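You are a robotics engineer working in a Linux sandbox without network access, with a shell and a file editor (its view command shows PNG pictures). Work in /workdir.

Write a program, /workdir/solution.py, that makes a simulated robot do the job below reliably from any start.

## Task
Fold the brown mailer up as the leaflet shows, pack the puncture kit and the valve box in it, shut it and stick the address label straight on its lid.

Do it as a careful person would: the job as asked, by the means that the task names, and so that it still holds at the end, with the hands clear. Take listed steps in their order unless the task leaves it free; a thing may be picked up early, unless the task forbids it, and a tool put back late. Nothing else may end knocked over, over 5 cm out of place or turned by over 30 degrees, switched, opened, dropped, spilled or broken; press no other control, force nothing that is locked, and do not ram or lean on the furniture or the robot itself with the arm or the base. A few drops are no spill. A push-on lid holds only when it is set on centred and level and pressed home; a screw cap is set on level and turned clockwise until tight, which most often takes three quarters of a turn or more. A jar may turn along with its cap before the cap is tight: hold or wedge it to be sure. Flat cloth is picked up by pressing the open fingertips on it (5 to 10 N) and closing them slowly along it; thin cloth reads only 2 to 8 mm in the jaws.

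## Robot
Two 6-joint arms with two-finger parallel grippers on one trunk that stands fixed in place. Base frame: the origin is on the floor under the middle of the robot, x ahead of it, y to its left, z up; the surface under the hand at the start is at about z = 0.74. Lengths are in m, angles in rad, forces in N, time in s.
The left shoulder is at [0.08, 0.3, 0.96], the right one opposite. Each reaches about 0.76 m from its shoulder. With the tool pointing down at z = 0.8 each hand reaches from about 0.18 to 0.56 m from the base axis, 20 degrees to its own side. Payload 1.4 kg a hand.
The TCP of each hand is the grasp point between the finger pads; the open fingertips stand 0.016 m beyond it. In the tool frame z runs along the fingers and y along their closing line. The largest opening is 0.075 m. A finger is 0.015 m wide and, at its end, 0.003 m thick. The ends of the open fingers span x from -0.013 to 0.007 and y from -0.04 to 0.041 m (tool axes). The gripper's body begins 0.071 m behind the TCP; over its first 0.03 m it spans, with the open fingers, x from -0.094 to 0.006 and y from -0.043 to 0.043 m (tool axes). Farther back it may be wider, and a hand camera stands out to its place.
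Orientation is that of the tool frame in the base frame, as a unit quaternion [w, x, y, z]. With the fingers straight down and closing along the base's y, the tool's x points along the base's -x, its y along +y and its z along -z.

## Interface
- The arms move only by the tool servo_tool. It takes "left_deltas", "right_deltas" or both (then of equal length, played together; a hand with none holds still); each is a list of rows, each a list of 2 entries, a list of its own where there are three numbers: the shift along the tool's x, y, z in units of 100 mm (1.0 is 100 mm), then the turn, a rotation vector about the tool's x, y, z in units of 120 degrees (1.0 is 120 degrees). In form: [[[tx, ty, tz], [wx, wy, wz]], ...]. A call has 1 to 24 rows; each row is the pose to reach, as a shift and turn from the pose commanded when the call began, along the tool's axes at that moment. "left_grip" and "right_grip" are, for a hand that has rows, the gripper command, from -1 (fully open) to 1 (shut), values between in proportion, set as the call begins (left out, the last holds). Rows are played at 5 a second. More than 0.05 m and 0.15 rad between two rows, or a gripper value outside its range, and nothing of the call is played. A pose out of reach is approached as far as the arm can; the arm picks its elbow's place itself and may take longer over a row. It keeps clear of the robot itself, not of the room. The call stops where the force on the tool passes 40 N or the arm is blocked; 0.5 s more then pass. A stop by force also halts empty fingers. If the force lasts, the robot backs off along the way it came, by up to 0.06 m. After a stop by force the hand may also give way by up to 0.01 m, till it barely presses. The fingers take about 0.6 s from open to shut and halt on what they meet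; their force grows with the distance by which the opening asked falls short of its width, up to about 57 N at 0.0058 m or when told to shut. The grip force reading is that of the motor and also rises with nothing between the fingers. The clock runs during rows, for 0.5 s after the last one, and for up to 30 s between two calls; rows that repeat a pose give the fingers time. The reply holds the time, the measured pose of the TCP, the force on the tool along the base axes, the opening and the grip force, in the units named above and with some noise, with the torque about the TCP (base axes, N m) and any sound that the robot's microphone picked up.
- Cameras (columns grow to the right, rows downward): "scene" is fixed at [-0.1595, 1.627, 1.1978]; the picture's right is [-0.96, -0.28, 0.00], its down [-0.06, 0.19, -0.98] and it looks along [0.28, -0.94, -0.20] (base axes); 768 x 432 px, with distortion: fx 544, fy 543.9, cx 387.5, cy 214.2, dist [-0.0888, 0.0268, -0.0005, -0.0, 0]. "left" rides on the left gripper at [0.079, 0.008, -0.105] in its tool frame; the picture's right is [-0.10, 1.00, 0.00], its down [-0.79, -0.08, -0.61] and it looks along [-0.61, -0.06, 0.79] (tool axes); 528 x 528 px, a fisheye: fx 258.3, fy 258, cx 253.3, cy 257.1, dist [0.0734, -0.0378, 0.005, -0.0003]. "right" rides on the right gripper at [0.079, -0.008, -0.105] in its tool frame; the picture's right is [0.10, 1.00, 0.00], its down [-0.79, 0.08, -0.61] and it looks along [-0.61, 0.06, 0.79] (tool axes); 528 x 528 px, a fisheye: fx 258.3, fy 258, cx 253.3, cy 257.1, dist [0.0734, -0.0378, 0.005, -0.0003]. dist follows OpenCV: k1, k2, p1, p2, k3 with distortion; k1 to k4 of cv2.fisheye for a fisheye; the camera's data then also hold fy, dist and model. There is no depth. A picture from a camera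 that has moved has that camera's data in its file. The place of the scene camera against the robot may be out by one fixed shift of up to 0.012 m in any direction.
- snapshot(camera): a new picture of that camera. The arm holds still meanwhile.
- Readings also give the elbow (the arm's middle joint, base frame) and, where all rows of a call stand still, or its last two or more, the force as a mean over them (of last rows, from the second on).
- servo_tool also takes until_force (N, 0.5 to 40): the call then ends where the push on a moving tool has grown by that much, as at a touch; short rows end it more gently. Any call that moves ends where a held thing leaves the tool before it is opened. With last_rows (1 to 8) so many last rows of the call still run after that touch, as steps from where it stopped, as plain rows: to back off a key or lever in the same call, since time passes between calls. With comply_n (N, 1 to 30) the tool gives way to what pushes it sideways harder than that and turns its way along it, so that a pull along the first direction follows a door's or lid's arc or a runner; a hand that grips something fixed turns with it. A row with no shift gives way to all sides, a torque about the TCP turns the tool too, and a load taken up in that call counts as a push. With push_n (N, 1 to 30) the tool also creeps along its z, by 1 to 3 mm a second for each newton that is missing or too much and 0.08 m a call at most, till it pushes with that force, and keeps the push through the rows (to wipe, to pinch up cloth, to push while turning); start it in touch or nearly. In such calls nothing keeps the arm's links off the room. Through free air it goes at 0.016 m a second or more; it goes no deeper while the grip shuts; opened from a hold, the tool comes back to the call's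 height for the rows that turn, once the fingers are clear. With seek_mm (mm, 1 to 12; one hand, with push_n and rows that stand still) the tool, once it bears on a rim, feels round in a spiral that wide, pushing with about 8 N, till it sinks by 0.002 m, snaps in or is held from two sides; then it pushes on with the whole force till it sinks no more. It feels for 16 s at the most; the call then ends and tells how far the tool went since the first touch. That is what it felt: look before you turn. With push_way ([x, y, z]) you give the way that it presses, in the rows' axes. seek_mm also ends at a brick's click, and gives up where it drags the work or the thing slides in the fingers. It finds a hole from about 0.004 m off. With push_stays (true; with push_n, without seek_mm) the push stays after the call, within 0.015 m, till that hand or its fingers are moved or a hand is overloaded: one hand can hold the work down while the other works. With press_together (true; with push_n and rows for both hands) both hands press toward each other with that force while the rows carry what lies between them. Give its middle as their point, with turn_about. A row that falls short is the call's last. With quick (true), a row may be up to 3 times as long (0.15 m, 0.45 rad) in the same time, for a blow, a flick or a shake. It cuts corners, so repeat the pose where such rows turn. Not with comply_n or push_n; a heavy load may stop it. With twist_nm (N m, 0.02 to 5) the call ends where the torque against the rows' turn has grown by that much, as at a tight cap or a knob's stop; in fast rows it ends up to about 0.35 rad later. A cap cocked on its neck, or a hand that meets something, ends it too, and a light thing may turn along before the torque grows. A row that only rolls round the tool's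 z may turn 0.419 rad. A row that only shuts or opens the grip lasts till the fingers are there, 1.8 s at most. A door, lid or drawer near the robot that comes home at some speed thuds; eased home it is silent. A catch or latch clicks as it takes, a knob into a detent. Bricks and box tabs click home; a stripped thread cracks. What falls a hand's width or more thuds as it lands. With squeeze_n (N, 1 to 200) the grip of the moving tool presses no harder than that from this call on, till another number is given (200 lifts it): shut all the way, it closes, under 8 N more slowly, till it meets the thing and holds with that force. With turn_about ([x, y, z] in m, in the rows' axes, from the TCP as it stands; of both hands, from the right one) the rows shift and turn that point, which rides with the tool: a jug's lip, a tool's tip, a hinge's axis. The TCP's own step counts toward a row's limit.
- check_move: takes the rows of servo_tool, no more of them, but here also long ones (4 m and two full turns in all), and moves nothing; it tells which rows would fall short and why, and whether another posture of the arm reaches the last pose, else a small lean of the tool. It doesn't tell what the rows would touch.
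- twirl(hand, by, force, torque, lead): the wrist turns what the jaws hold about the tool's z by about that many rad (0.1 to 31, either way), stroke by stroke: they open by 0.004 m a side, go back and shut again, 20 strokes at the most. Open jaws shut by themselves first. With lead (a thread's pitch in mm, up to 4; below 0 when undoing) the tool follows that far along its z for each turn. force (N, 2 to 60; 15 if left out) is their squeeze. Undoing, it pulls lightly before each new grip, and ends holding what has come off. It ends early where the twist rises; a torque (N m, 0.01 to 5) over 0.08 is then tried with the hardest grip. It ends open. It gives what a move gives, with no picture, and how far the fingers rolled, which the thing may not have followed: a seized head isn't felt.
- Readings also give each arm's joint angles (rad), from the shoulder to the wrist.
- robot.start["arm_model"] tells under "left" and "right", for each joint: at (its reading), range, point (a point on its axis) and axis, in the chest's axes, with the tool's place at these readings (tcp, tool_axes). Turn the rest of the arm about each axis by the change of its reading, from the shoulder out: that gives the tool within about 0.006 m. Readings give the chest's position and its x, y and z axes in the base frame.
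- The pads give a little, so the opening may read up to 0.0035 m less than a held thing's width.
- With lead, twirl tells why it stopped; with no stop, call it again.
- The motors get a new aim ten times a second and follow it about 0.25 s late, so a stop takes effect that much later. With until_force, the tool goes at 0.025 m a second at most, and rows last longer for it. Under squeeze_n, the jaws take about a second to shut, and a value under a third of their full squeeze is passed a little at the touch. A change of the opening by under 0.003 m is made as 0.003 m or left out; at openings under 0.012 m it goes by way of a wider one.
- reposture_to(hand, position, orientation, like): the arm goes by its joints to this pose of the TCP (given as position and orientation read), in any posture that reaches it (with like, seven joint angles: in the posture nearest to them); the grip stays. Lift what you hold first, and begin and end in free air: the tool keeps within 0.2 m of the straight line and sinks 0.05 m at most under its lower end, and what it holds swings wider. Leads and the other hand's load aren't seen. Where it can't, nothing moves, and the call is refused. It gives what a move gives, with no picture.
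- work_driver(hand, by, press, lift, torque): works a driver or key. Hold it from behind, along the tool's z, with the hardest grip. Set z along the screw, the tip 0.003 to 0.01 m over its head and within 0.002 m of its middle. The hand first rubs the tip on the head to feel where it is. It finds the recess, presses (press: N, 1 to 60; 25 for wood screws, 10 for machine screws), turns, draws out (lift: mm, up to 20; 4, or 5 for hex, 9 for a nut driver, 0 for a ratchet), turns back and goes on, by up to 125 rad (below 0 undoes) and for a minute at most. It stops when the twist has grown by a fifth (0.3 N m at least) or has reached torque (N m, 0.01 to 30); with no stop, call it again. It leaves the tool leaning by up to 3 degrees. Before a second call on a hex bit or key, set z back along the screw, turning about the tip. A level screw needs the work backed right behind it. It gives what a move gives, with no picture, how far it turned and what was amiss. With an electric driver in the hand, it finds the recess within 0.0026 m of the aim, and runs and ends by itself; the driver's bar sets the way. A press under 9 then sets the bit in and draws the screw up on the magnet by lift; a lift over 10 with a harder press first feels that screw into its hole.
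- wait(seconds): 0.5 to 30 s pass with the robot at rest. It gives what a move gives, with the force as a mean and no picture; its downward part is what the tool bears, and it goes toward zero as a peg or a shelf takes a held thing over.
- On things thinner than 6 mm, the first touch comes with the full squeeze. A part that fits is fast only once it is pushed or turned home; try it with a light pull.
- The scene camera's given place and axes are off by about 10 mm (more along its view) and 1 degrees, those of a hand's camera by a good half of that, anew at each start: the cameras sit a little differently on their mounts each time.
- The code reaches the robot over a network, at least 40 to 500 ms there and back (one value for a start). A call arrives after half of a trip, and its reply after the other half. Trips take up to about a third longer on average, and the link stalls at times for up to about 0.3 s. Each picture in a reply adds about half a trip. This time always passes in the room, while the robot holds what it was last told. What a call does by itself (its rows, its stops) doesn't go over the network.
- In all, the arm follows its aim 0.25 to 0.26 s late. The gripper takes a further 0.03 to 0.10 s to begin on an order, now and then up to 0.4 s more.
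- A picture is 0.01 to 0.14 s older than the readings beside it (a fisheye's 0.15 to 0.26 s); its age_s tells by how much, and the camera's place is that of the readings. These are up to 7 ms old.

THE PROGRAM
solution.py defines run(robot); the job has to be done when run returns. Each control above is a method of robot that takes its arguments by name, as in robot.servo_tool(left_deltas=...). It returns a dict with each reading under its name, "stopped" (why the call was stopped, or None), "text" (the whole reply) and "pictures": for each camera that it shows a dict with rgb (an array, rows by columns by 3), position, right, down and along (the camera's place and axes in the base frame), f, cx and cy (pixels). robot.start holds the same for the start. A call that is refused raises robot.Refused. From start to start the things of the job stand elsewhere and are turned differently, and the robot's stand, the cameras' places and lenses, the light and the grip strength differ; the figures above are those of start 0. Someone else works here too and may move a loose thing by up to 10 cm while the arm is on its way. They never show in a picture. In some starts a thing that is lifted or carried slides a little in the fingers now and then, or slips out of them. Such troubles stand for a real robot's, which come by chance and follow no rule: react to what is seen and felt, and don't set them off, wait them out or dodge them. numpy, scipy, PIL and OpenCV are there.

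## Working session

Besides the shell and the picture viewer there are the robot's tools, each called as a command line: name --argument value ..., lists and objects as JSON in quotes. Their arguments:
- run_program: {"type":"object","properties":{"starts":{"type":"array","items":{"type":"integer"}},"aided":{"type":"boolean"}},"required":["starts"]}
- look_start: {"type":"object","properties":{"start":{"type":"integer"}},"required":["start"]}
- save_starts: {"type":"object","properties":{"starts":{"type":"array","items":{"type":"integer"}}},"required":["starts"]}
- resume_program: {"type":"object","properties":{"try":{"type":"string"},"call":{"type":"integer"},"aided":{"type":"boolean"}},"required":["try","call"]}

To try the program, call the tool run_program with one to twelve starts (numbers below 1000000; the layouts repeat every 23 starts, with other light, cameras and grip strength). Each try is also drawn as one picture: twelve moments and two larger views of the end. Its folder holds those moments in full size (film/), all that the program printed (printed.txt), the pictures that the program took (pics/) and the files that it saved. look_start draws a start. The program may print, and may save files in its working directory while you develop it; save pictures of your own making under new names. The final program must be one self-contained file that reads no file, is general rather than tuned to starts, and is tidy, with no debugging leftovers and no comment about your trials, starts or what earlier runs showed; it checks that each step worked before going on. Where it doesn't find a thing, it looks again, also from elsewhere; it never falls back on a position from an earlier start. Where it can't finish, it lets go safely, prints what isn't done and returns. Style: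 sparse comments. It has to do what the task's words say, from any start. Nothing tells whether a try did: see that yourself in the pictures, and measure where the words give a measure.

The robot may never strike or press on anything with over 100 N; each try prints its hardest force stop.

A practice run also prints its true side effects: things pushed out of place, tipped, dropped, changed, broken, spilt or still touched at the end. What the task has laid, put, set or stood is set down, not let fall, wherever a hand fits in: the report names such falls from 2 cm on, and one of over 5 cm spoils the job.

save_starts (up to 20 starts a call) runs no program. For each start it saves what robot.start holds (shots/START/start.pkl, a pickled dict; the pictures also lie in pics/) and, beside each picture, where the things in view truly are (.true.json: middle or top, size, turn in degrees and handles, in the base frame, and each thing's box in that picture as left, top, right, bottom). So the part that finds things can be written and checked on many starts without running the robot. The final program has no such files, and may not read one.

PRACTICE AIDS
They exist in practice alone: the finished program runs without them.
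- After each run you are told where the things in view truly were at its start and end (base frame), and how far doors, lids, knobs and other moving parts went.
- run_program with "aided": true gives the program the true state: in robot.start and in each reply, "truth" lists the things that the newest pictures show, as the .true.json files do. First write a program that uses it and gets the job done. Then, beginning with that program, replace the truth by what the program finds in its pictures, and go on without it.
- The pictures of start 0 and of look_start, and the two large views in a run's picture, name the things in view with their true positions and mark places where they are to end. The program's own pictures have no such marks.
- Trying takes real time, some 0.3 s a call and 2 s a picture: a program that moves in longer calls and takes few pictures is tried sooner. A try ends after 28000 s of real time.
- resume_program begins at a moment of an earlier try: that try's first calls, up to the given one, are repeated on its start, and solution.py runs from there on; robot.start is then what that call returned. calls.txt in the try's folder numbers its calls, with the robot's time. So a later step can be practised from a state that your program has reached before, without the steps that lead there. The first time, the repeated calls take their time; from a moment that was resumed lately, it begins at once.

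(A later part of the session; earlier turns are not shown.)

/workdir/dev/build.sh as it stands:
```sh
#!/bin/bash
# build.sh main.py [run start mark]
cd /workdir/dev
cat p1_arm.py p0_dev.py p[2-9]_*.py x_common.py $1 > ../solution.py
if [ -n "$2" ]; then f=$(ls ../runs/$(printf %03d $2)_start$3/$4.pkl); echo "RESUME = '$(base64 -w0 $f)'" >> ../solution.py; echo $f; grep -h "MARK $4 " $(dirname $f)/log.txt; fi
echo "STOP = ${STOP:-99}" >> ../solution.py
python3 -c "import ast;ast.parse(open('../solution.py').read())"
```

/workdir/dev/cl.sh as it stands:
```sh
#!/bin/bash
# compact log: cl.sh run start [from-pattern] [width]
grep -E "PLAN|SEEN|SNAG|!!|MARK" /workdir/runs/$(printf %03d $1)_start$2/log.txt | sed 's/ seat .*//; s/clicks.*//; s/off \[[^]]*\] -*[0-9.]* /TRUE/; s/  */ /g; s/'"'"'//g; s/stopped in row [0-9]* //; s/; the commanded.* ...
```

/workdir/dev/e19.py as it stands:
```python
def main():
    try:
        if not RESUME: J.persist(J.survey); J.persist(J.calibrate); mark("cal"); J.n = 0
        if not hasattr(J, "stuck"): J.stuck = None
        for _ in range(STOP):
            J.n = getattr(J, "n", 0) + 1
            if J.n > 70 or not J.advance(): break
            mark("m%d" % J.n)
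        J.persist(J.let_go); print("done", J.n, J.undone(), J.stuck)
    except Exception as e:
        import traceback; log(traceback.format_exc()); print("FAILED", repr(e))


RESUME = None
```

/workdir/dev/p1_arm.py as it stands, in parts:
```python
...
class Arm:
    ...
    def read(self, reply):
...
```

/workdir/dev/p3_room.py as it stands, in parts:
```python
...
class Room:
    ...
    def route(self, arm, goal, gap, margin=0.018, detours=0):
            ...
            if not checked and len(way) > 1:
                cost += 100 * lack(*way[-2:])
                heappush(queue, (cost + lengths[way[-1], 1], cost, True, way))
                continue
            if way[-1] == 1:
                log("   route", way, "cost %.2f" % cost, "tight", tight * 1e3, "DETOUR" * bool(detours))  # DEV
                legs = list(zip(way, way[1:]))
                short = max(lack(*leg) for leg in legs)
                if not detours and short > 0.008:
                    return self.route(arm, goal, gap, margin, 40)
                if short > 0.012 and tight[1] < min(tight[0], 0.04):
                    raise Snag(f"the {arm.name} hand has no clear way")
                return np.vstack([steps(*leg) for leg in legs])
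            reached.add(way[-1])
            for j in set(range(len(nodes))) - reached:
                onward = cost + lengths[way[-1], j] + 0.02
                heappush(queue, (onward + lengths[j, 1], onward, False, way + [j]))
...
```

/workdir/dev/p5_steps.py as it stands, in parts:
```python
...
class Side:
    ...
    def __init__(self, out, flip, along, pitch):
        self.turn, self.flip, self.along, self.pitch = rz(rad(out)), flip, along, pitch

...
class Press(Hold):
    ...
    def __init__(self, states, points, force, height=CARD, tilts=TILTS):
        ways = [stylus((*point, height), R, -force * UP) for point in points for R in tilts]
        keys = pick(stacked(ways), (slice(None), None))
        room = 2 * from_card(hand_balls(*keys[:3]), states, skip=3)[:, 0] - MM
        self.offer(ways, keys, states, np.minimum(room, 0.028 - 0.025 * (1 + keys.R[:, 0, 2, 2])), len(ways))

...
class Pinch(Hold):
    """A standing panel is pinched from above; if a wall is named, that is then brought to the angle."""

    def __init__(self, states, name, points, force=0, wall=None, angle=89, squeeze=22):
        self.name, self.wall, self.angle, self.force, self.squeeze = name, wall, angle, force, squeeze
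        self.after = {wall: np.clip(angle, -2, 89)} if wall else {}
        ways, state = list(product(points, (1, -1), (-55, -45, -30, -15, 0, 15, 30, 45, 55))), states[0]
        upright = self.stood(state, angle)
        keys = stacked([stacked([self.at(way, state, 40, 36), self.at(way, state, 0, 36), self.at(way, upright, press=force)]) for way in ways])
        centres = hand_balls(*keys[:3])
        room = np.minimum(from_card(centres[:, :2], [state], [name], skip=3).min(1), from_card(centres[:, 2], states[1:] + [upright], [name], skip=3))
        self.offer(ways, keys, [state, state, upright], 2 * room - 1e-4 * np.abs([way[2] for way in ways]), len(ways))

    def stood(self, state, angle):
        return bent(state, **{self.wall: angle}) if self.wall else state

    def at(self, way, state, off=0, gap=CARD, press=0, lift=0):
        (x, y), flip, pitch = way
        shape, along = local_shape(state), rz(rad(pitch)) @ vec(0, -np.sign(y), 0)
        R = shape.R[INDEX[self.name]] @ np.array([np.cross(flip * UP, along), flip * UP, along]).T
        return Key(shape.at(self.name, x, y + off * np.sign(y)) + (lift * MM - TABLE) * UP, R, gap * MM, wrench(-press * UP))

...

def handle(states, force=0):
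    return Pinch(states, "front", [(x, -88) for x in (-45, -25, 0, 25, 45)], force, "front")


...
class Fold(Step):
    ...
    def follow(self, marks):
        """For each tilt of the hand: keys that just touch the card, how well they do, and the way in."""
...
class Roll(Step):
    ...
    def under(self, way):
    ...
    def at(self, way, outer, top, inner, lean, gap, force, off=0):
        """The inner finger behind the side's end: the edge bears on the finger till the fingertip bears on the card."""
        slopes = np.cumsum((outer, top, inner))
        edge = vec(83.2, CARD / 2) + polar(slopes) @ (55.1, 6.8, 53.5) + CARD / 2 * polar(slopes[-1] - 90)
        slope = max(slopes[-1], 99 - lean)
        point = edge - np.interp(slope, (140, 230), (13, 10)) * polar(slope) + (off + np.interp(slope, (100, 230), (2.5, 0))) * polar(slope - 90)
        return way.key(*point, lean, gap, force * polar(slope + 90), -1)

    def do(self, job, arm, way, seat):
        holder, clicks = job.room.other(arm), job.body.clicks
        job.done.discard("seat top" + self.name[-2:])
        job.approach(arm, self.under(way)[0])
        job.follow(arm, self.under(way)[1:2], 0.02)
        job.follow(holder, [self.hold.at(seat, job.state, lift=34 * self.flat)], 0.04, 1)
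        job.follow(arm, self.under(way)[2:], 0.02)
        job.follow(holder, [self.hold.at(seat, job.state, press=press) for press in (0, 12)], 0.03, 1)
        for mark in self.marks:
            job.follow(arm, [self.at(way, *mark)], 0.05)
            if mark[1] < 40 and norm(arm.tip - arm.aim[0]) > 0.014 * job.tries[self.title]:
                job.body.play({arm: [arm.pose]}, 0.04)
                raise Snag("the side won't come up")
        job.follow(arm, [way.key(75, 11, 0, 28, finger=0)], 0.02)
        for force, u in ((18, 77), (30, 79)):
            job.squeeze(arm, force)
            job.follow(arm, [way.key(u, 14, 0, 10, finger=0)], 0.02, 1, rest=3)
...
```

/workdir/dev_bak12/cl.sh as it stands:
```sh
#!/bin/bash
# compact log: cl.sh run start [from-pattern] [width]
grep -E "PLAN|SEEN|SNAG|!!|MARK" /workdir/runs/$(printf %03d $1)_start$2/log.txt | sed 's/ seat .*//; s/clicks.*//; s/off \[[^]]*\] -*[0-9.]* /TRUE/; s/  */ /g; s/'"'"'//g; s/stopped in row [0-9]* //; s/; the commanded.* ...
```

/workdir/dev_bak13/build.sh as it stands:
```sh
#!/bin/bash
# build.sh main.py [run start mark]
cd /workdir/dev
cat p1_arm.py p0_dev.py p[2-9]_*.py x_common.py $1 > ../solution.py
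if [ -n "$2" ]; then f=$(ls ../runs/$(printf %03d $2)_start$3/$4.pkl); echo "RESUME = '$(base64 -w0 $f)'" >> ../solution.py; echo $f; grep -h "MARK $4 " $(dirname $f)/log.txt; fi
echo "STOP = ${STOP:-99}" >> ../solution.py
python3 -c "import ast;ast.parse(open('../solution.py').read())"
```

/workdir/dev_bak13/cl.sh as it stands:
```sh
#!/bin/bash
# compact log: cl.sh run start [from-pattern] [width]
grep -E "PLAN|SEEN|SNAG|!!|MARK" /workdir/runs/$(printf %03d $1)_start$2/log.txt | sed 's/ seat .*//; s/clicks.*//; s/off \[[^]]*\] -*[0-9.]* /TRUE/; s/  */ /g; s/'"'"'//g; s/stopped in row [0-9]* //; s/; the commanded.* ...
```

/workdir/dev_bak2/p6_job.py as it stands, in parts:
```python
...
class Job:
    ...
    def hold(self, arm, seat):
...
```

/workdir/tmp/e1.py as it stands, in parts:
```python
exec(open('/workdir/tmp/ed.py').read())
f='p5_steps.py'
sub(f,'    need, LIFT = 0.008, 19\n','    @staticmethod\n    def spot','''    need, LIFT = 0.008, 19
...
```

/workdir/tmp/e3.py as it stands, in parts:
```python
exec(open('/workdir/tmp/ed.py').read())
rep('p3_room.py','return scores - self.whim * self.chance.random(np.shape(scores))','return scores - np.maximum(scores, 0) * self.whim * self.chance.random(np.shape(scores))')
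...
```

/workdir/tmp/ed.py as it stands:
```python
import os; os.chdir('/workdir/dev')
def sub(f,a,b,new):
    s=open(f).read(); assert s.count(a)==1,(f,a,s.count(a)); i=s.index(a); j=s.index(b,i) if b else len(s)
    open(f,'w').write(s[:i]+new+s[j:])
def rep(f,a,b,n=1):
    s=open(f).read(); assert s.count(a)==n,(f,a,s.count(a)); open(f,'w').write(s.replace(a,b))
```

```bash
cd /workdir/dev; sed -i 's/if not detours and short > 0.008:/if not detours and short > 0.006:/' p3_room.py; ./cl.sh 80 13 m14 250 | head -14; awk '/MARK m15 /{f=1} /MARK m16 /{f=0} f' ../runs/080_start13/log.txt | grep -v route | cut -c1-190 | head -64
```

```text
m14@378 Carry 30.0  =>  0.96 [421. 158.1 -89.6] {} TRUE{} 
m15@398 Roll inner_r 21.2 r | !! (right hand): the held thing left the tool | !! (right hand): the held thing left the tool =>  0.95 [414. 164.5 -88.4] {front: 81, back: 89, front_ear_r: 100, back_ear_r: 102, outer_r: 50, top_r: 51, inner_r: 61} TRUE
m16@473 Roll inner_r 20.9 r | !! (right hand): the held thing left the tool =>  0.98 [412.2 164.5 -87. ] {front_ear_r: 97, back_ear_r: 99, top_r: 48} TRUE{front_ear_r: (97, 89), back_ear_r: (99, 89), top_r: (48, 41), inner_r: (61, 69)} 
m17@540 Roll inner_r 21.2 r | !! (right hand): the held thing left the tool =>  0.96 [408. 168. -86.2] {front_ear_r: 94, back_ear_r: 97} TRUE{front_ear_r: (94, 89), back_ear_r: (97, 89), top_r: (49, 41), inner_r: (61, 69)} 
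m18@603 Pinch tuck 25.6 l |SNAG Snag the left hand cant reach [0.5 0.2 1. ] =>  0.98 [406.5 168.2 -85.5] {back: 85, front_ear_r: 92, top_r: 44, inner_r: 65} TRUE{front_ear_r: (92, 89), back_ear_r: (97, 89), top_r: (44, 41), inner_r: (65, 69)} 
m19@630 Roll inner_r 18.5 r | !! (right hand): the held thing left the tool | !! (right hand): the held thing left the tool =>  0.96 [396.9 172.8 -83.5] {back: 91, back_ear_r: 90} TRUE{front_ear_r: (93, 89), top_r: (43, 41), inner_r: (66, 69)} 
m20@692 Pinch tuck 27.2 l =>  0.92 [393.2 173.4 -83.3] {back: 82, front_ear_r: 85, top_r: 41} TRUE{front_ear_r: (85, 89)} 
m21@712 Roll inner_r 21.0 r | !! (right hand): the held thing left the tool | !! (right hand): the held thing left the tool =>  0.98 [382. 171.8 -82.6] {back: 88, front_ear_r: 92, back_ear_r: 95, top_r: 46, inner_r: 64} TRUE{front_ear_r: (92, 89), ba
m22@781 Pinch tuck 26.5 l |SNAG Snag the left hand cant reach [0.5 0.2 1. ] =>  0.96 [376.7 172. -82.1] {back: 81, tuck: -1, front_ear_r: 95, top_r: 42, inner_r: 69} TRUE{top_l: (-3, 0), inner_l: (3, 0)} 
m23@802 Pinch back_ear_l 5.0 l =>  0.88 [379.4 172. -81.2] {back: 92, front_ear_r: 99, back_ear_r: 92} TRUE{front_ear_r: (99, 89), back_ear_r: (92, 89)} 
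m24@819 Roll inner_r 21.2 r | !! (right hand): the held thing left the tool =>  0.97 [373.7 167.4 -80.2] {front_ear_r: 94, back_ear_r: 88} TRUE{front_ear_r: (94, 89)} 
m25@881 Pinch tuck 28.8 l =>  0.98 [370.1 167. -79.4] {back: 81, front_ear_r: 91, back_ear_l: 90} TRUE{} 
m26@902 Roll inner_r 20.0 r
MARK m15 398
PLAN Roll inner_r 21.2 right [1, -15, 30] seat [(-25, -88), 1, -45]
399 r [318.1   3.2 202.7] e [-179.1  157.4  -27.3] F [-2.  3.  2.] g 0.0/45 w[21.8 -4.1 -0.9] 
400 r [ 497.  -154.1  230.4] e [-0.2  0.1  0.4] F [-1.  2.  1.] g 0.0/44  
401 l [-27.3 -84.9  61.5] e [-2.3  2.6 -1.4] F [ 0. -1.  1.] g 36.3/0  
402 l [-24.2 -88.6  61.3] e [ 0.8 -1.  -1.6] F [-1.  2. -1.] g 36.3/0  
403 snap left 
  fit 0.93 [76] off [-11.6   3.6] 1.4 {'top_l': (-3, 0), 'inner_l': (3, 0)}
404 l [-24.1 -88.   62.2] e [ 0.9 -0.5 -0.8] F [ 0.  1. -1.] g 36.3/0  
405 l [-22.5 -70.4  28. ] e [2.5 1.4 1.8] F [-0. -2.  2.] g 36.3/0  
406 l [-24.4 -72.2  25.6] e [ 0.6 -0.4 -0.6] F [ 0. -1.  1.] g 36.3/0  
407 l [-24.3 -71.5  25.6] e [ 0.7  0.3 -0.6] F [ 0. -1.  1.] g 2.6/25  mailer=(430, 155, 741, -90, 0) front=67 back=91
408 l [-23.9 -62.3  26.8] e [ 1.1 -0.4 -1.5] F [ 1. -1.  1.] g 2.6/25  front=90
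409 r [218.3 -10.7  15.5] e [ 0.5 -0.9 -0.8] F [0. 2. 1.] g 0.0/44  
410 snap right 
  fit 0.94 [163] off [-12.1   6.2] 0.8 {'top_l': (-3, 0)}
411 r [218.8 -11.5  14. ] e [ 0.9 -1.7 -2.4] F [ 1. -1.  2.] g 0.0/44  
412 r [217.5 -10.8  14.8] e [-0.4 -1.  -1.5] F [ 1. -0. -1.] g 0.0/44  
413 r [210.8  -9.2   4.4] e [-1.1  0.6 -1. ] F [ 1. -1.  2.] g 0.0/45  
414 l [-25.3 -60.5  60.7] e [-0.3  0.6 -1.5] F [ 1.  0. -2.] g 2.6/25  mailer=(426, 158, 759, -90, 16) front=76 back=90
415 r [191.2  -9.7   3.3] e [ 2.4  0.1 -2.1] F [ 2. -2.  1.] g 0.0/45  mailer=(426, 159, 759, -90, 16) inner_r=-1 top_r=-1 back=89
416 l [-23.5 -62.5  27.9] e [ 1.5 -1.3 -0.4] F [ 0. -0. 12.] g 2.6/25  mailer=(425, 159, 742, -90, 0) front=92 inner_r=3 top_r=3 outer_r=6
417 r [192.5 -10.4   9.9] e [-1.2 -0.6 -0.9] F [-0.  1. -1.] g 0.0/44  
418 r [182.2  -9.4  40.2] e [ 0.7  0.4 -1.2] F [ 4. -1. -1.] g 0.0/44  mailer=(425, 160, 742, -90, 0) inner_r=10 top_r=11 outer_r=14
419 r [158.1  -5.5  72.3] e [-4.   4.4  4.3] F [ 2. -0. -2.] g 10.0/0  mailer=(425, 160, 742, -89, 0) inner_r=9 top_r=10 outer_r=39
420 r [140.4  -6.5  84.4] e [-4.5  3.3  2.9] F [ 1.  0. -3.] g 30.0/0  inner_r=7 top_r=8 outer_r=58
421 r [119.2  -8.2  89. ] e [-4.1  1.6  2.7] F [ 3. -1.  1.] g 50.0/0  outer_r=75
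422 r [ 90.5 -11.1  81.4] e [-3.4 -1.3 -0. ] F [ 4. -2.  1.] g 65.9/0  inner_r=11 top_r=12 outer_r=90 front_ear_r=90 back_ear_r=90
423 r [ 72.4 -10.8  72. ] e [-3.8 -1.   0.6] F [ 3. -0.  2.] g 68.8/0  top_r=37 inner_r=14
424 r [ 64.1 -10.7  60.5] e [-4.3 -0.9 -1.9] F [ 3. -1.  4.] g 65.9/0  top_r=65 inner_r=13
425 r [ 64.8 -11.   42.7] e [ 1.1 -1.1 -3.6] F [ 2. -1.  3.] g 57.7/1  mailer=(425, 160, 741, -89, 0) top_r=68.8 inner_r=48
426 r [ 74.7 -11.9  21.9] e [ 7.3 -2.1 -6.4] F [ 1. -0.  2.] g 47.0/0  outer_r=88 inner_r=83.5 top_r=74.0 back_ear_r=89
427 r [ 76.9 -11.5  17.5] e [ 6.  -1.7 -4.3] F [ 1. -1.  1.] g 35.2/1  mailer=(425, 160, 741, -90, 0) outer_r=89 inner_r=93.1 top_r=74.6 back_ear_r=90
428 r [ 75.6 -12.   16.3] e [ 1.  -2.2 -2.1] F [ 1. -3.  2.] g 26.3/0  inner_r=96.3 top_r=73.8
429 r [ 69.6 -11.1  16.2] e [-5.4 -1.3  2.2] F [-0. -1.  2.] g 29.2/0  inner_r=87.9 outer_r=88 top_r=70.4 back_ear_r=89
430 r [ 76.7 -10.6  15.5] e [ 1.7 -0.8  1.5] F [ 4. -2.  3.] g 8.9/25  mailer=(425, 160, 741, -89, 0) outer_r=90 inner_r=110.8 top_r=69.3 back_ear_r=90
431 r [ 77.3 -10.1  16.6] e [ 0.3 -0.3 -0.4] F [-2.  0.  0.] g 8.9/24  inner_r=111.1 top_r=68.9
432 r [ 77.5 -10.2  16.6] e [ 0.5 -0.4 -0.4] F [-2.  1.  1.] g 8.5/41  inner_r=111.5 top_r=68.5
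433 r [ 77.5 -10.2  16.6] e [-1.5 -0.4 -0.4] F [-2.  1.  1.] g 8.5/40  
434 r [ 77.3 -10.4  16.6] e [-1.7 -0.6 -0.4] F [-2.  1. -1.] g 9.2/9  inner_r=113.1 top_r=66.8
435 r [75.8 -9.4 17.9] e [-3.2  0.4  0.9] F [-1. -0.  4.] g 9.2/9  
436 r [74.1 -8.8 18.5] e [-4.9  1.   5.5] F [-1. -1. 13.] g 9.2/10  
437 r [ 76.6 -10.9  16.3] e [-2.4 -1.1  1.3] F [ 1. -2. -2.] g 9.2/9  
438 r [ 75.2 -10.6  16.6] e [-3.8 -0.8  1.6] F [-1. -0. -1.] g 14.1/0  mailer=(425, 160, 742, -89, 0) inner_r=108.8 top_r=66.0
439 r [ 74.2 -10.5  20.5] e [-4.8 -0.7 -6.5] F [-1.  1. -2.] g 14.1/1  inner_r=108.3 top_r=65.0
440 r [ 75.7 -11.1  20.7] e [-3.3 -1.3 -6.3] F [ 1. -0. -0.] g 9.2/6  mailer=(425, 160, 741, -89, 0) inner_r=113.4 top_r=66.5
   !! stopped in row 3 (right hand): the held thing left the tool; the commanded pose is now the measured one ['stopped in row 3 (right hand): the held thing left the tool; the commanded pos
441 l [-23.4 -63.1  28. ] e [ 1.6 -1.9 -0.3] F [ 2.  1. 12.] g 2.2/58 w[-0.3 -1.6 -0.1] 
441 r [ 76.4 -11.4  21.5] e [-2.6 -1.6 -5.5] F [-2. -0.  0.] g 9.2/6  mailer=(425, 160, 742, -90, 0)
442 r [ 75.8 -10.8  20.5] e [-3.2 -1.   3.5] F [ 1. -2.  6.] g 9.2/6  mailer=(425, 160, 741, -90, 0)
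443 r [74.2 -9.3 16.7] e [-4.8  0.5  3.7] F [-1. -1.  9.] g 9.2/6  
444 r [ 76.8 -11.4  14.1] e [-2.2 -1.6 -0.9] F [-3.  2.  0.] g 9.2/6  mailer=(425, 159, 742, -90, 0) inner_r=113.1 top_r=66.8
445 r [ 76.6 -11.5  14.1] e [-2.4 -1.7 -0.9] F [-2. -1. -1.] g 14.1/1  mailer=(425, 159, 741, -90, 0) inner_r=110.6 top_r=65.8
446 r [ 74.5 -10.8  20.5] e [-4.5 -1.  -6.5] F [-1.  0. -3.] g 14.4/0  inner_r=109.0 top_r=64.3
447 r [ 76.3 -11.5  20.6] e [-2.7 -1.7 -6.4] F [-3.  2. -3.] g 8.9/14  mailer=(425, 159, 742, -90, 0) inner_r=114.2 top_r=65.7
448 r [ 76.  -10.5  20.3] e [-3.  -0.7  3.3] F [-2.  0.  8.] g 8.9/14  mailer=(425, 159, 741, -90, 0)
449 r [74.1 -8.  24.5] e [-4.9  1.8 11.5] F [ 1. -0.  2.] g 8.5/49  
   !! stopped in row 4 (right hand): the held thing left the tool; the commanded pose is now the measured one ['stopped in row 4 (right hand): the held thing left the tool; the commanded pos
450 l [-22.9 -62.9  27.6] e [ 2.1 -1.8 -0.6] F [-1.  0. 14.] g 2.2/58 w[-0.1 -1.6 -0.2] 
450 r [74.9 -8.9 20.9] e [-4.1  0.9  7.9] F [-0. -3. 15.] g 8.5/48  
451 r [ 77.4 -10.8  19.3] e [-1.6 -1.   4.3] F [ 4. -3.  0.] g 8.5/49  
452 r [ 75.9 -10.   19.5] e [-3.1 -0.2  4.5] F [ 3. -3.  1.] g 12.2/1  mailer=(425, 160, 741, -90, 0) inner_r=111.6 top_r=64.2
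453 r [75.2 -9.4 22.4] e [-3.8  0.4 -4.6] F [ 1. -2. -2.] g 12.6/1  inner_r=111.3 top_r=63.9
454 r [76.7 -9.8 22.6] e [-2.3 -0.  -4.4] F [ 1. -1.  1.] g 8.9/11  inner_r=115.0 top_r=64.8
```

```bash
cd /workdir/dev; cat /workdir/tmp/t11.py | head -40; python3 /workdir/tmp/t11.py 80 | cut -c1-200; sed -n '/^def blank_panels/,/^class Shape/p' p2_eyes.py | sed -n 12,40p
```

```text
import re,glob,sys
for f in sorted(glob.glob('/workdir/runs/%s_start*/log.txt'%sys.argv[1])):
    st={}; on=False
    for l in open(f):
        if l.startswith('PLAN Roll'):
            on=True; end=l.split()[2][-1]; rows=[]; head=f.split('/')[3]+' '+' '.join(l.split()[2:]); started=False; over=False
        for k,v in re.findall(r' (\w+)=(-?[\d.]+)',l): st[k]=float(v)
        if on:
            m=re.match(r'\d+ (\w) \[ *(\S+) +(\S+) +(\S+?) *\] e .*F \[ *(\S+) +(\S+) +(\S+?)\] g ([\d.]+)/(\d+)',l)
            if m and m[1]==head.split()[3][0]:
                if 56<float(m[8])<60 and not over: over=True; head+=' | front=%d back=%d lid=%d top=%d'%(st.get('front',0),st.get('back',0),st.get('lid',0),st.get('top_'+end,0))
                if over and int(m[9])>=22 and float(m[8])<12: started=True
                if started and float(m[8])<11.5 and int(m[9])<22: rows.append('%d'%(st.get('top_'+end,0)))
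            if 'click' in l and 'heard' in l: rows.append('CLICK')
            if '40 N' in l and '!!' in l: rows.append('STOP40')
            if 'SEEN' in l or 'SNAG' in l:
                on=False; print(head,'|',' '.join(rows)[:60])
    }
    ear = [(80, 64), (136.7, 64), (136.7, 100.5), (111, 112.8), (80, 114.8)]
    sides = {
        "front_ear": ("front", 80, [(x, -y) for x, y in ear[::-1]]),
        "back_ear": ("back", 80, ear),
        "outer": ("base", 83.2, [(83.2, -61.5), (138.3, -61.5), (138.3, 61.5), (83.2, 61.5)]),
        "top": ("outer", 138.3, [(138.3, -59.5), (145.1, -59.2), (145.1, 59.2), (138.3, 59.5)]),
        "inner": ("top", 145.1, [(145.1, -59.2), (198.6, -56.5), (198.6, 56.5), (145.1, 59.2)]),
        "wing": ("lid", 72, [(72, 120), (82, 124), (94, 132.3), (106.8, 149), (117.8, 170), (118, 213), (72, 229.3)]),
    }
    for s, end in ((1, "_r"), (-1, "_l")):
        for name, (parent, x, outline) in sides.items():
            panels[name + end] = (parent + end * (parent in sides), (s * x, 0), (0, -s),
                                  [(s * x, y) for x, y in outline[::s]])
    return panels


PANELS = blank_panels()
NAMES = list(PANELS)
# The state is x, y, yaw, the crease angles, and how far the whole is rocked about the back crease.
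INDEX = {name: k for k, name in enumerate(NAMES + ["rock"])}
STATE = 2 + len(INDEX)
PARENT = [INDEX.get(PANELS[name][0]) for name in NAMES]
OUTLINES = [np.array(PANELS[name][3]) * MM for name in NAMES]
MOVES_WITH = np.eye(len(NAMES), dtype=bool)
for _k, _parent in enumerate(PARENT[1:], 1):
    MOVES_WITH[_k] |= MOVES_WITH[_parent]
```

```bash
cd /workdir/dev; python3 /workdir/tmp/t11.py 080 | cut -c5-200;  python3 /workdir/tmp/t11.py 079 | cut -c5-200
```

```text
start0 inner_r 13.5 right [1, 5, 40] seat [(-25, -88), 1, -45] | front=89 back=90 lid=0 top=91 | 77 79 80 CLICK 80
start0 inner_l 0.6 left [-1, -15, 40] seat [(25, -88), -1, 45] | front=91 back=90 lid=0 top=98 | 74 74 76 80 CLICK 81 81
start1 inner_r 21.6 right [1, -15, 20] seat [(0, -88), 1, -45] | front=88 back=90 lid=0 top=99 | 78 80 CLICK 80 80
start1 inner_l 21.5 left [-1, -5, 30] seat [(0, -88), -1, 45] | front=90 back=89 lid=-1 top=98 | 69 69 69 69 69 69 81 CLICK 81
start13 inner_r 21.2 right [1, -15, 30] seat [(-25, -88), 1, -45] | front=92 back=89 lid=0 top=68 | 66 66 66 66 66 66 66 66 66 65 65 64 64 65 65
start13 inner_r 20.9 right [1, -5, 30] seat [(0, -88), 1, -45] | 
start13 inner_r 21.2 right [1, -15, 30] seat [(-25, -88), 1, -45] | 
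start13 inner_r 18.5 right [1, 5, 40] seat [(-25, -88), 1, -30] | 
start13 inner_r 21.0 right [1, 5, 30] seat [(0, -88), 1, -45] | 
start13 inner_r 21.2 right [1, -5, 30] seat [(-25, -88), 1, -45] | 
start14 inner_r 21.6 right [1, -15, 20] seat [(0, -88), 1, -45] | front=90 back=86 lid=1 top=99 | 76 77 78 80 CLICK 80 80
start14 inner_l 14.8 left [-1, -5, 30] seat [(0, -88), -1, 45] | front=91 back=88 lid=-1 top=95 | 76 79 80 CLICK 80 80
start15 inner_r 16.4 right [1, -15, 20] seat [(0, -88), 1, -45] | front=88 back=89 lid=0 top=98 | 78 80 CLICK 80 80
start15 inner_l 21.6 left [-1, 5, 30] seat [(0, -88), -1, 45] | front=90 back=89 lid=-1 top=99 | 69 69 69 69 69 80 CLICK 80 80
start16 inner_r 22.6 right [1, -15, 30] seat [(0, -88), 1, -45] | front=89 back=86 lid=0 top=98 | 69 CLICK
start16 inner_l 22.2 left [-1, 5, 30] seat [(0, -88), -1, 45] | front=90 back=88 lid=0 top=99 | 79 80 CLICK 80
start17 inner_r 21.2 right [1, -15, 30] seat [(-25, -88), 1, -45] | front=90 back=91 lid=0 top=98 | 69 69 69 72 77 80 CLICK 80 80
start17 inner_l 21.1 left [-1, 5, 30] seat [(0, -88), -1, 45] | front=91 back=90 lid=0 top=95 | 69 69 69 69 69 69 80 CLICK 80
start18 inner_r 18.6 right [1, 5, 30] seat [(0, -88), 1, -45] | front=89 back=84 lid=1 top=89 | 80 CLICK 81 81 81
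start18 inner_l 15.8 left [-1, 5, 40] seat [(0, -88), -1, 45] | front=91 back=88 lid=0 top=94 | 77 80 CLICK 81 81
start4 inner_r 21.2 right [1, -15, 30] seat [(-25, -88), 1, -45] | front=90 back=88 lid=-1 top=91 | CLICK
start4 inner_l 21.9 left [-1, -5, 30] seat [(0, -88), -1, 45] | front=91 back=88 lid=-1 top=95 | CLICK
start10 inner_r 21.8 right [1, -5, 30] seat [(-25, -88), 1, -45] | front=89 back=85 lid=1 top=95 | 69 69 69 74 75 77 80 CLICK 81 81
start10 inner_l 21.4 left [-1, -5, 30] seat [(0, -88), -1, 45] | front=90 back=88 lid=0 top=96 | 79 80 CLICK 81 81
start11 inner_r 21.7 right [1, -15, 20] seat [(0, -88), 1, -45] | front=91 back=88 lid=1 top=98 | 69 69 69 75 76 78 80 CLICK 81 81
start11 inner_l 22.7 left [-1, 5, 30] seat [(0, -88), -1, 45] | front=91 back=88 lid=-1 top=99 | 77 78 81 CLICK 81
start12 inner_r 18.6 right [1, 5, 30] seat [(0, -88), 1, -45] | front=89 back=84 lid=1 top=90 | 77 80 CLICK 81 81
start12 inner_l 20.7 left [-1, 5, 30] seat [(0, -88), -1, 45] | front=90 back=88 lid=-1 top=98 | 77 80 CLICK 81 81
start13 inner_r 21.2 right [1, -15, 30] seat [(-25, -88), 1, -45] | front=91 back=88 lid=1 top=98 | 69 69 69 69 74 81 CLICK 81 81
start13 inner_l 21.7 left [-1, 5, 30] seat [(0, -88), -1, 45] | front=90 back=88 lid=0 top=93 | 77 79 81 CLICK 81
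start14 inner_r 21.7 right [1, -15, 20] seat [(0, -88), 1, -45] | front=88 back=86 lid=0 top=98 | 69 69 69 76 77 78 80 CLICK 81 81
start14 inner_l 20.1 left [-1, -5, 30] seat [(0, -88), -1, 45] | front=90 back=88 lid=0 top=96 | 77 79 81 CLICK 81
start2 inner_r 16.7 right [1, 5, 40] seat [(0, -88), 1, -45] | front=88 back=86 lid=0 top=99 | 77 80 CLICK 81 81
start2 inner_l 21.7 left [-1, 5, 30] seat [(0, -88), -1, 45] | front=90 back=88 lid=0 top=99 | 77 79 81 CLICK 81
start4 inner_r 14.4 right [1, -15, 20] seat [(0, -88), 1, -45] | front=90 back=85 lid=1 top=90 | 69 69 69 69 69 69 69 69 STOP40
start5 inner_r 21.7 right [1, -15, 20] seat [(0, -88), 1, -45] | front=88 back=84 lid=0 top=88 | 79 80 CLICK 81 81
start5 inner_l 21.6 left [-1, 5, 30] seat [(0, -88), -1, 45] | front=90 back=88 lid=0 top=95 | 69 69 69 69 69 69 69 71 71 77 80 CLICK 81 81
start6 inner_r 20.8 right [1, -5, 30] seat [(-25, -88), 1, -45] | front=90 back=85 lid=1 top=94 | 69 69 69 73 74 76 80 CLICK 81 81
start6 inner_l 20.9 left [-1, -5, 30] seat [(0, -88), -1, 45] | front=90 back=88 lid=1 top=95 | 77 77 81 CLICK 81
start7 inner_r 19.5 right [1, -5, 40] seat [(0, -88), 1, -45] | front=88 back=85 lid=1 top=91 | 77 80 CLICK 81 81
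start7 inner_l 21.8 left [-1, 5, 30] seat [(0, -88), -1, 45] | front=90 back=88 lid=0 top=94 | 77 78 81 CLICK 81
```

```bash
cd /workdir/dev; cat > /workdir/tmp/e.py <<'E'
exec(open('/workdir/tmp/ed.py').read())
rep('p5_steps.py','''def handle(states, force=0):
    return Pinch(states, "front", [(x, -88) for x in (-45, -25, 0, 25, 45)], force, "front")''','''def handle(states, force=0):
    """The front wall is held a little short of upright, or a side's top would come down on it."""
    return Pinch(states, "front", [(x, -88) for x in (-45, -25, 0, 25, 45)], force, "front", 86.5)''')
rep('p5_steps.py','''    def __init__(self, states, name, points, force=0, wall=None, angle=89, squeeze=22):''','''    def __init__(self, states, name, points, force=0, wall=None, angle=0, squeeze=22):''')
E
python3 /workdir/tmp/e.py; grep -n "Pinch(" p*.py | cut -c1-170; STOP=3 ./build.sh e19.py 80 13 m16
```

```text
p5_steps.py:49:class Pinch(Hold):
p5_steps.py:102:    return Pinch(states, "front", [(x, -88) for x in (-45, -25, 0, 25, 45)], force, "front", 86.5)
p5_steps.py:458:        return Pinch(self.states[:1], "tuck", seats, press, squeeze=30)
p7_job.py:315:                    return [Pinch([state], "tuck", [(x, 256) for x in (-20, 0, 20)], wall="lid", angle=-12)]
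p7_job.py:318:                    return [Either(*[Pinch([state], "back_ear" + e, [(s * 110, 82), (s * 118, 82)], wall="back", angle=92 - max(lid, 0) if back < 88 else 85
../runs/080_start13/m16.pkl
MARK m16 473
```

resume_program --try "080_start13" --call 473 --aided true

```text
start 13: the program ran to its end; ended at 1418 s after 148 calls; force stops 0; side effects: none; picture: runs/081_start13/film.png
truly, at the start (base frame, m): brown mailer middle [0.39, -0.017, 0.741], turned -42.0 degrees; puncture kit middle [0.247, 0.293, 0.748], turned 168.0 degrees; brown mailer inside top [0.393, -0.014, 0.743], turned -42.0 degrees; valve box middle [0.396, 0.38, 0.748], turned 95.0 degrees; address label middle [0.316, -0.325, 0.815], turned -114.0 degrees; brown mailer front wall middle [0.331, -0.083, 0.741], turned to 0.0 degrees (shut 90.0, open 0.0); brown mailer right front ear middle [0.412, -0.154, 0.741], turned to -0.0 degrees (shut 90.0, open 0.0); brown mailer left front ear middle [0.252, -0.012, 0.741], turned to -0.0 degrees (shut 90.0, open 0.0); brown mailer left back ear middle [0.368, 0.12, 0.741], turned to 0.0 degrees (shut 90.0, open 0.0); brown mailer left lid wing middle [0.44, 0.177, 0.741], turned to 0.0 degrees (shut 90.0, open 0.0); brown mailer left inner wall middle [0.261, 0.097, 0.741], turned to 0.0 degrees (shut 90.0, open 0.0); brown mailer right outer wall middle [0.473, -0.091, 0.741], turned to 0.0 degrees (shut 90.0, open 0.0); brown mailer left wall top middle [0.284, 0.077, 0.741], turned to 0.0 degrees (shut 90.0, open 0.0); brown mailer left outer wall middle [0.307, 0.057, 0.741], turned to 0.0 degrees (shut 90.0, open 0.0); brown mailer right wall top middle [0.496, -0.111, 0.741], turned to 0.0 degrees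 (shut 90.0, open 0.0); label feeder middle [0.34, -0.335, 0.777], turned -114.0 degrees
truly, at the end (base frame, m): brown mailer middle [0.408, 0.162, 0.741], turned -87.0 degrees; puncture kit middle [0.247, 0.293, 0.748], turned 168.0 degrees; brown mailer inside top [0.412, 0.162, 0.743], turned -87.0 degrees; valve box middle [0.396, 0.489, 0.748], turned -152.0 degrees; address label middle [0.316, -0.325, 0.815], turned -114.0 degrees; label feeder middle [0.34, -0.335, 0.777], turned -114.0 degrees; brown mailer left front ear middle [0.365, 0.24, 0.772], turned to 88.3 degrees (shut 90.0, open 0.0); brown mailer left lid wing middle [0.484, 0.258, 0.856], turned to 1.0 degrees (shut 90.0, open 0.0); brown mailer left inner wall middle [0.398, 0.333, 0.742], turned to -0.0 degrees (shut 90.0, open 0.0); brown mailer left wall top middle [0.4, 0.303, 0.742], turned to -0.0 degrees (shut 90.0, open 0.0); brown mailer left outer wall middle [0.402, 0.272, 0.742], turned to 0.2 degrees (shut 90.0, open 0.0); brown mailer left back ear middle [0.442, 0.244, 0.772], turned to 88.2 degrees (shut 90.0, open 0.0); brown mailer tuck flap middle [0.505, 0.167, 0.937], turned to -1.2 degrees (shut 90.0, open 0.0); brown mailer front wall middle [0.343, 0.158, 0.768], turned to 80.7 degrees (shut 90.0, open 0.0); brown mailer lid middle [0.489, 0.166, 0.855], turned to -0.6 degrees (shut 90.0, open 0.0); brown mailer back wall middle [0.474, 0.166, 0.769], turned to 80.5 degrees (shut 90.0, open 0.0)
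truly, parts that move: brown mailer front wall turns from 90 (shut) to 0 (open) degrees: 0 at the start, 0 to 137.6 on the way, 80.7 at the end; brown mailer right front ear turns from 90 (shut) to 0 (open) degrees: -0 at the start, -6.2 to 153.4 on the way, 88.9 at the end; brown mailer left front ear turns from 90 (shut) to 0 (open) degrees: -0 at the start, -6.2 to 152.7 on the way, 88.3 at the end; brown mailer left back ear turns from 90 (shut) to 0 (open) degrees: 0 at the start, -59.7 to 153.4 on the way, 88.2 at the end; brown mailer left lid wing turns from 90 (shut) to 0 (open) degrees: 0 at the start, 0 to 4.1 on the way, 1 at the end; brown mailer left inner wall turns from 90 (shut) to 0 (open) degrees: 0 at the start, 0 to 0 on the way, -0 at the end; brown mailer right outer wall turns from 90 (shut) to 0 (open) degrees: 0 at the start, 0 to 90.5 on the way, 51.8 at the end; brown mailer left wall top turns from 90 (shut) to 0 (open) degrees: 0 at the start, 0 to 0 on the way, -0 at the end
done 19 ["the mailer isn't folded", "the puncture kit isn't packed", "the valve box isn't packed", "the lid isn't shut", "the label isn't stuck on straight"] None
```

```bash
cd /workdir/dev; ./cl.sh 81 13 . 200; awk '/PLAN Roll/{n++} n==1' ../runs/081_start13/log.txt | grep -v route | sed 's/mailer=([^)]*)//; s/ w\[[^]]*\]//' | cut -c1-170 | sed -n 8,44p
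```

```text
 Roll inner_r 19.0 r =>  0.96 [405. 165.7 -87. ] {front_ear_r: 98, back_ear_r: 95, outer_r: 47, inner_r: 57} TRUE{front_ear_r: (98, 89), back_ear_r: (95, 89), top_r: (50, 36), inner_r: (57, 71)} 
m17@534 Roll inner_r 20.3 r | !! (right hand): the held thing left the tool | !! (right hand): the held thing left the tool =>  0.98 [401. 167.1 -85.5] {back: 91, front_ear_r: 92, outer_r: 50, top_r: 
m18@597 Pinch tuck 27.1 l =>  0.97 [397.7 164. -85.2] {back: 81, front_ear_r: 89, back_ear_r: 93} TRUE{back_ear_r: (93, 89), top_r: (45, 37), inner_r: (62, 72)} 
m19@618
479 l [  0.9 -72.3  68. ] e [ 0.9 -0.4  0.5] F [-1.  2. -2.] g 36.3/0  
480 l [ -1.1 -68.2  26.2] e [-1.1 -2.7 -1.7] F [1. 0. 1.] g 36.3/0  
481 l [ -0.  -65.3  27.3] e [-0.   0.3 -0.7] F [-0.  1. -1.] g 36.3/0  
482 l [  0.3 -64.9  27.6] e [ 0.3  0.7 -0.4] F [-0.  1. -1.] g 2.2/25  
483 l [  0.5 -64.3  27.8] e [ 0.5 -1.2 -0.4] F [-0. -2.  1.] g 2.2/25   front=88 back=88
484 r [106.5  -0.8  80.2] e [ 0.1 -1.  -0.9] F [ 1. -0.  1.] g 70.3/0  
485 snap right 
  fit 0.84 [189] off [-10.8   5.1] 1.2 {'front_ear_r': (101, 89), 'back_ear_r': (102, 89), 'top_r': (47, 41), 'inner_r': (63, 68)}
486 r [108.   -1.4  78.3] e [ 1.6 -1.6 -2.8] F [-1.  2. -0.] g 70.3/0  
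487 r [107.8  -1.1  78.9] e [ 1.4 -1.3 -2.2] F [ 1.  0. -1.] g 70.3/0  
488 r [106.3   0.6  81.6] e [-0.1  0.4  0.5] F [ 1.  0. -1.] g 70.3/0  
489 r [88.6  0.7 54. ] e [-0.3  0.5  3.2] F [ 2. -1.  1.] g 70.3/0  
490 l [  0.7 -62.4  29.3] e [0.7 0.5 1. ] F [-1.  2. -1.] g 2.2/25   front=86
491 r [61.9  1.9 62.4] e [ 7.   1.7 -1.2] F [ 4. -1.  0.] g 70.3/0   outer_r=78
492 l [  1.7 -61.7  29.5] e [1.7 1.3 1.2] F [ 0.  1. 10.] g 2.2/25   front=87 outer_r=77
493 r [62.9  5.8 45. ] e [-4.4  5.6 16.8] F [ 3. -3.  8.] g 47.7/1 inner_r=85 front=88 top_r=37 outer_r=82 front_ear_r=104
494 r [86.4 -3.3  9.6] e [ 15.5  -3.5 -12.3] F [ 0. -1. -1.] g 34.8/0  outer_r=90 inner_r=116 front_ear_r=90 top_r=64 back_ear_r=90
495 r [85.1 -5.1  9.9] e [10.5 -5.3 -8.5] F [ 2. -2.  1.] g 25.9/1  top_r=63.5
496 r [73.5  0.2 11.4] e [-1.5  0.  -2.6] F [-2.  1.  0.] g 28.9/1  inner_r=102.9 outer_r=88 front_ear_r=89 top_r=57 back_ear_r=89
497 r [78.7 -0.1 10.5] e [ 3.7 -0.3 -3.5] F [ 0. -0.  0.] g 8.5/35   outer_r=90 inner_r=118 front=87 front_ear_r=90 top_r=62 back_ear_r=90
498 r [79.2  0.6 11.6] e [ 2.2  0.4 -5.4] F [-3.  1. -2.] g 8.5/35  inner_r=118.3 top_r=61.4
499 r [79.2  0.6 11.6] e [ 2.2  0.4 -5.4] F [-2.  1. -3.] g 8.5/35  
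500 r [79.3  0.2 11.9] e [ 0.3 -0.  -5.1] F [-3.  2. -3.] g 8.5/35  inner_r=118.8 top_r=60.8
501 r [78.9 -0.2 12.7] e [-0.1 -0.4 -4.3] F [-2.  1. -2.] g 8.9/9   inner_r=118.1 top_r=61.5
502 r [77.5  0.6 14.1] e [-1.5  0.4 -2.9] F [-3.  3.  2.] g 8.9/9  
503 r [76.2  1.7 14.7] e [-2.8  1.5  1.7] F [ 1. -1. 10.] g 8.9/9  
504 r [78.8 -0.3 12.9] e [-0.2 -0.5 -2.1] F [-1.  0. -3.] g 8.9/9  
505 r [76.7 -0.1 13.9] e [-2.3 -0.3 -1.1] F [-1.  1. -2.] g 14.1/0  inner_r=113.9 top_r=60
506 r [76.5 -0.  21.2] e [-2.5 -0.2 -5.8] F [-0. -1. -3.] g 14.1/0   front=88 top_r=59
507 r [78.3 -0.5 21.2] e [-0.7 -0.7 -5.8] F [-1.  1. -0.] g 8.9/4  inner_r=118 top_r=61
508 r [77.5  0.3 19.6] e [-1.5  0.1  2.6] F [-2.  1.  4.] g 9.2/5   inner_r=118.5
509 r [75.9  1.2 13. ] e [-3.1  1.   0. ] F [-1. -0.  7.] g 9.2/6  inner_r=116.9 top_r=62.7
510 r [78.9 -1.  10.7] e [-0.1 -1.2 -4.3] F [ 1. -1. -1.] g 9.2/5   front=87
511 r [78.6 -1.  11. ] e [-0.4 -1.2 -4. ] F [ 0. -1. -2.] g 14.1/0  inner_r=115.1 top_r=61.3
512 r [76.1  0.1 22.1] e [-2.9 -0.1 -4.9] F [-0.  1. -2.] g 14.4/1   inner_r=114.0 front=88 top_r=59
513 r [78.2 -0.2 22. ] e [-0.8 -0.4 -5. ] F [-3.  1. -3.] g 8.9/13   inner_r=118 top_r=61
514 r [77.6  0.7 20.7] e [-1.4  0.5  3.7] F [-2.  1.  8.] g 8.9/13   inner_r=118.3 top_r=61.3
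```

```bash
cd /workdir/dev; cat > /workdir/tmp/e.py <<'E'
exec(open('/workdir/tmp/ed.py').read())
rep('p5_steps.py','''        job.follow(holder, [self.hold.at(seat, job.state, lift=34 * self.flat)], 0.04, 1)
        job.follow(arm, self.under(way)[2:], 0.02)
        job.follow(holder, [self.hold.at(seat, job.state, press=press) for press in (0, 12)], 0.03, 1)
''','''        held = partial(self.hold.at, seat, self.hold.stood(job.state, self.hold.angle))
        job.follow(holder, [held(lift=34 * self.flat)], 0.04, 1)
        job.follow(arm, self.under(way)[2:], 0.02)
        job.follow(holder, [held(), held(press=12)], 0.03, 1)
''')
E
python3 /workdir/tmp/e.py; ./build.sh e19.py; rm -rf ../dev_bak14; cp -r ../dev ../dev_bak14
```

```text
(no output)
```

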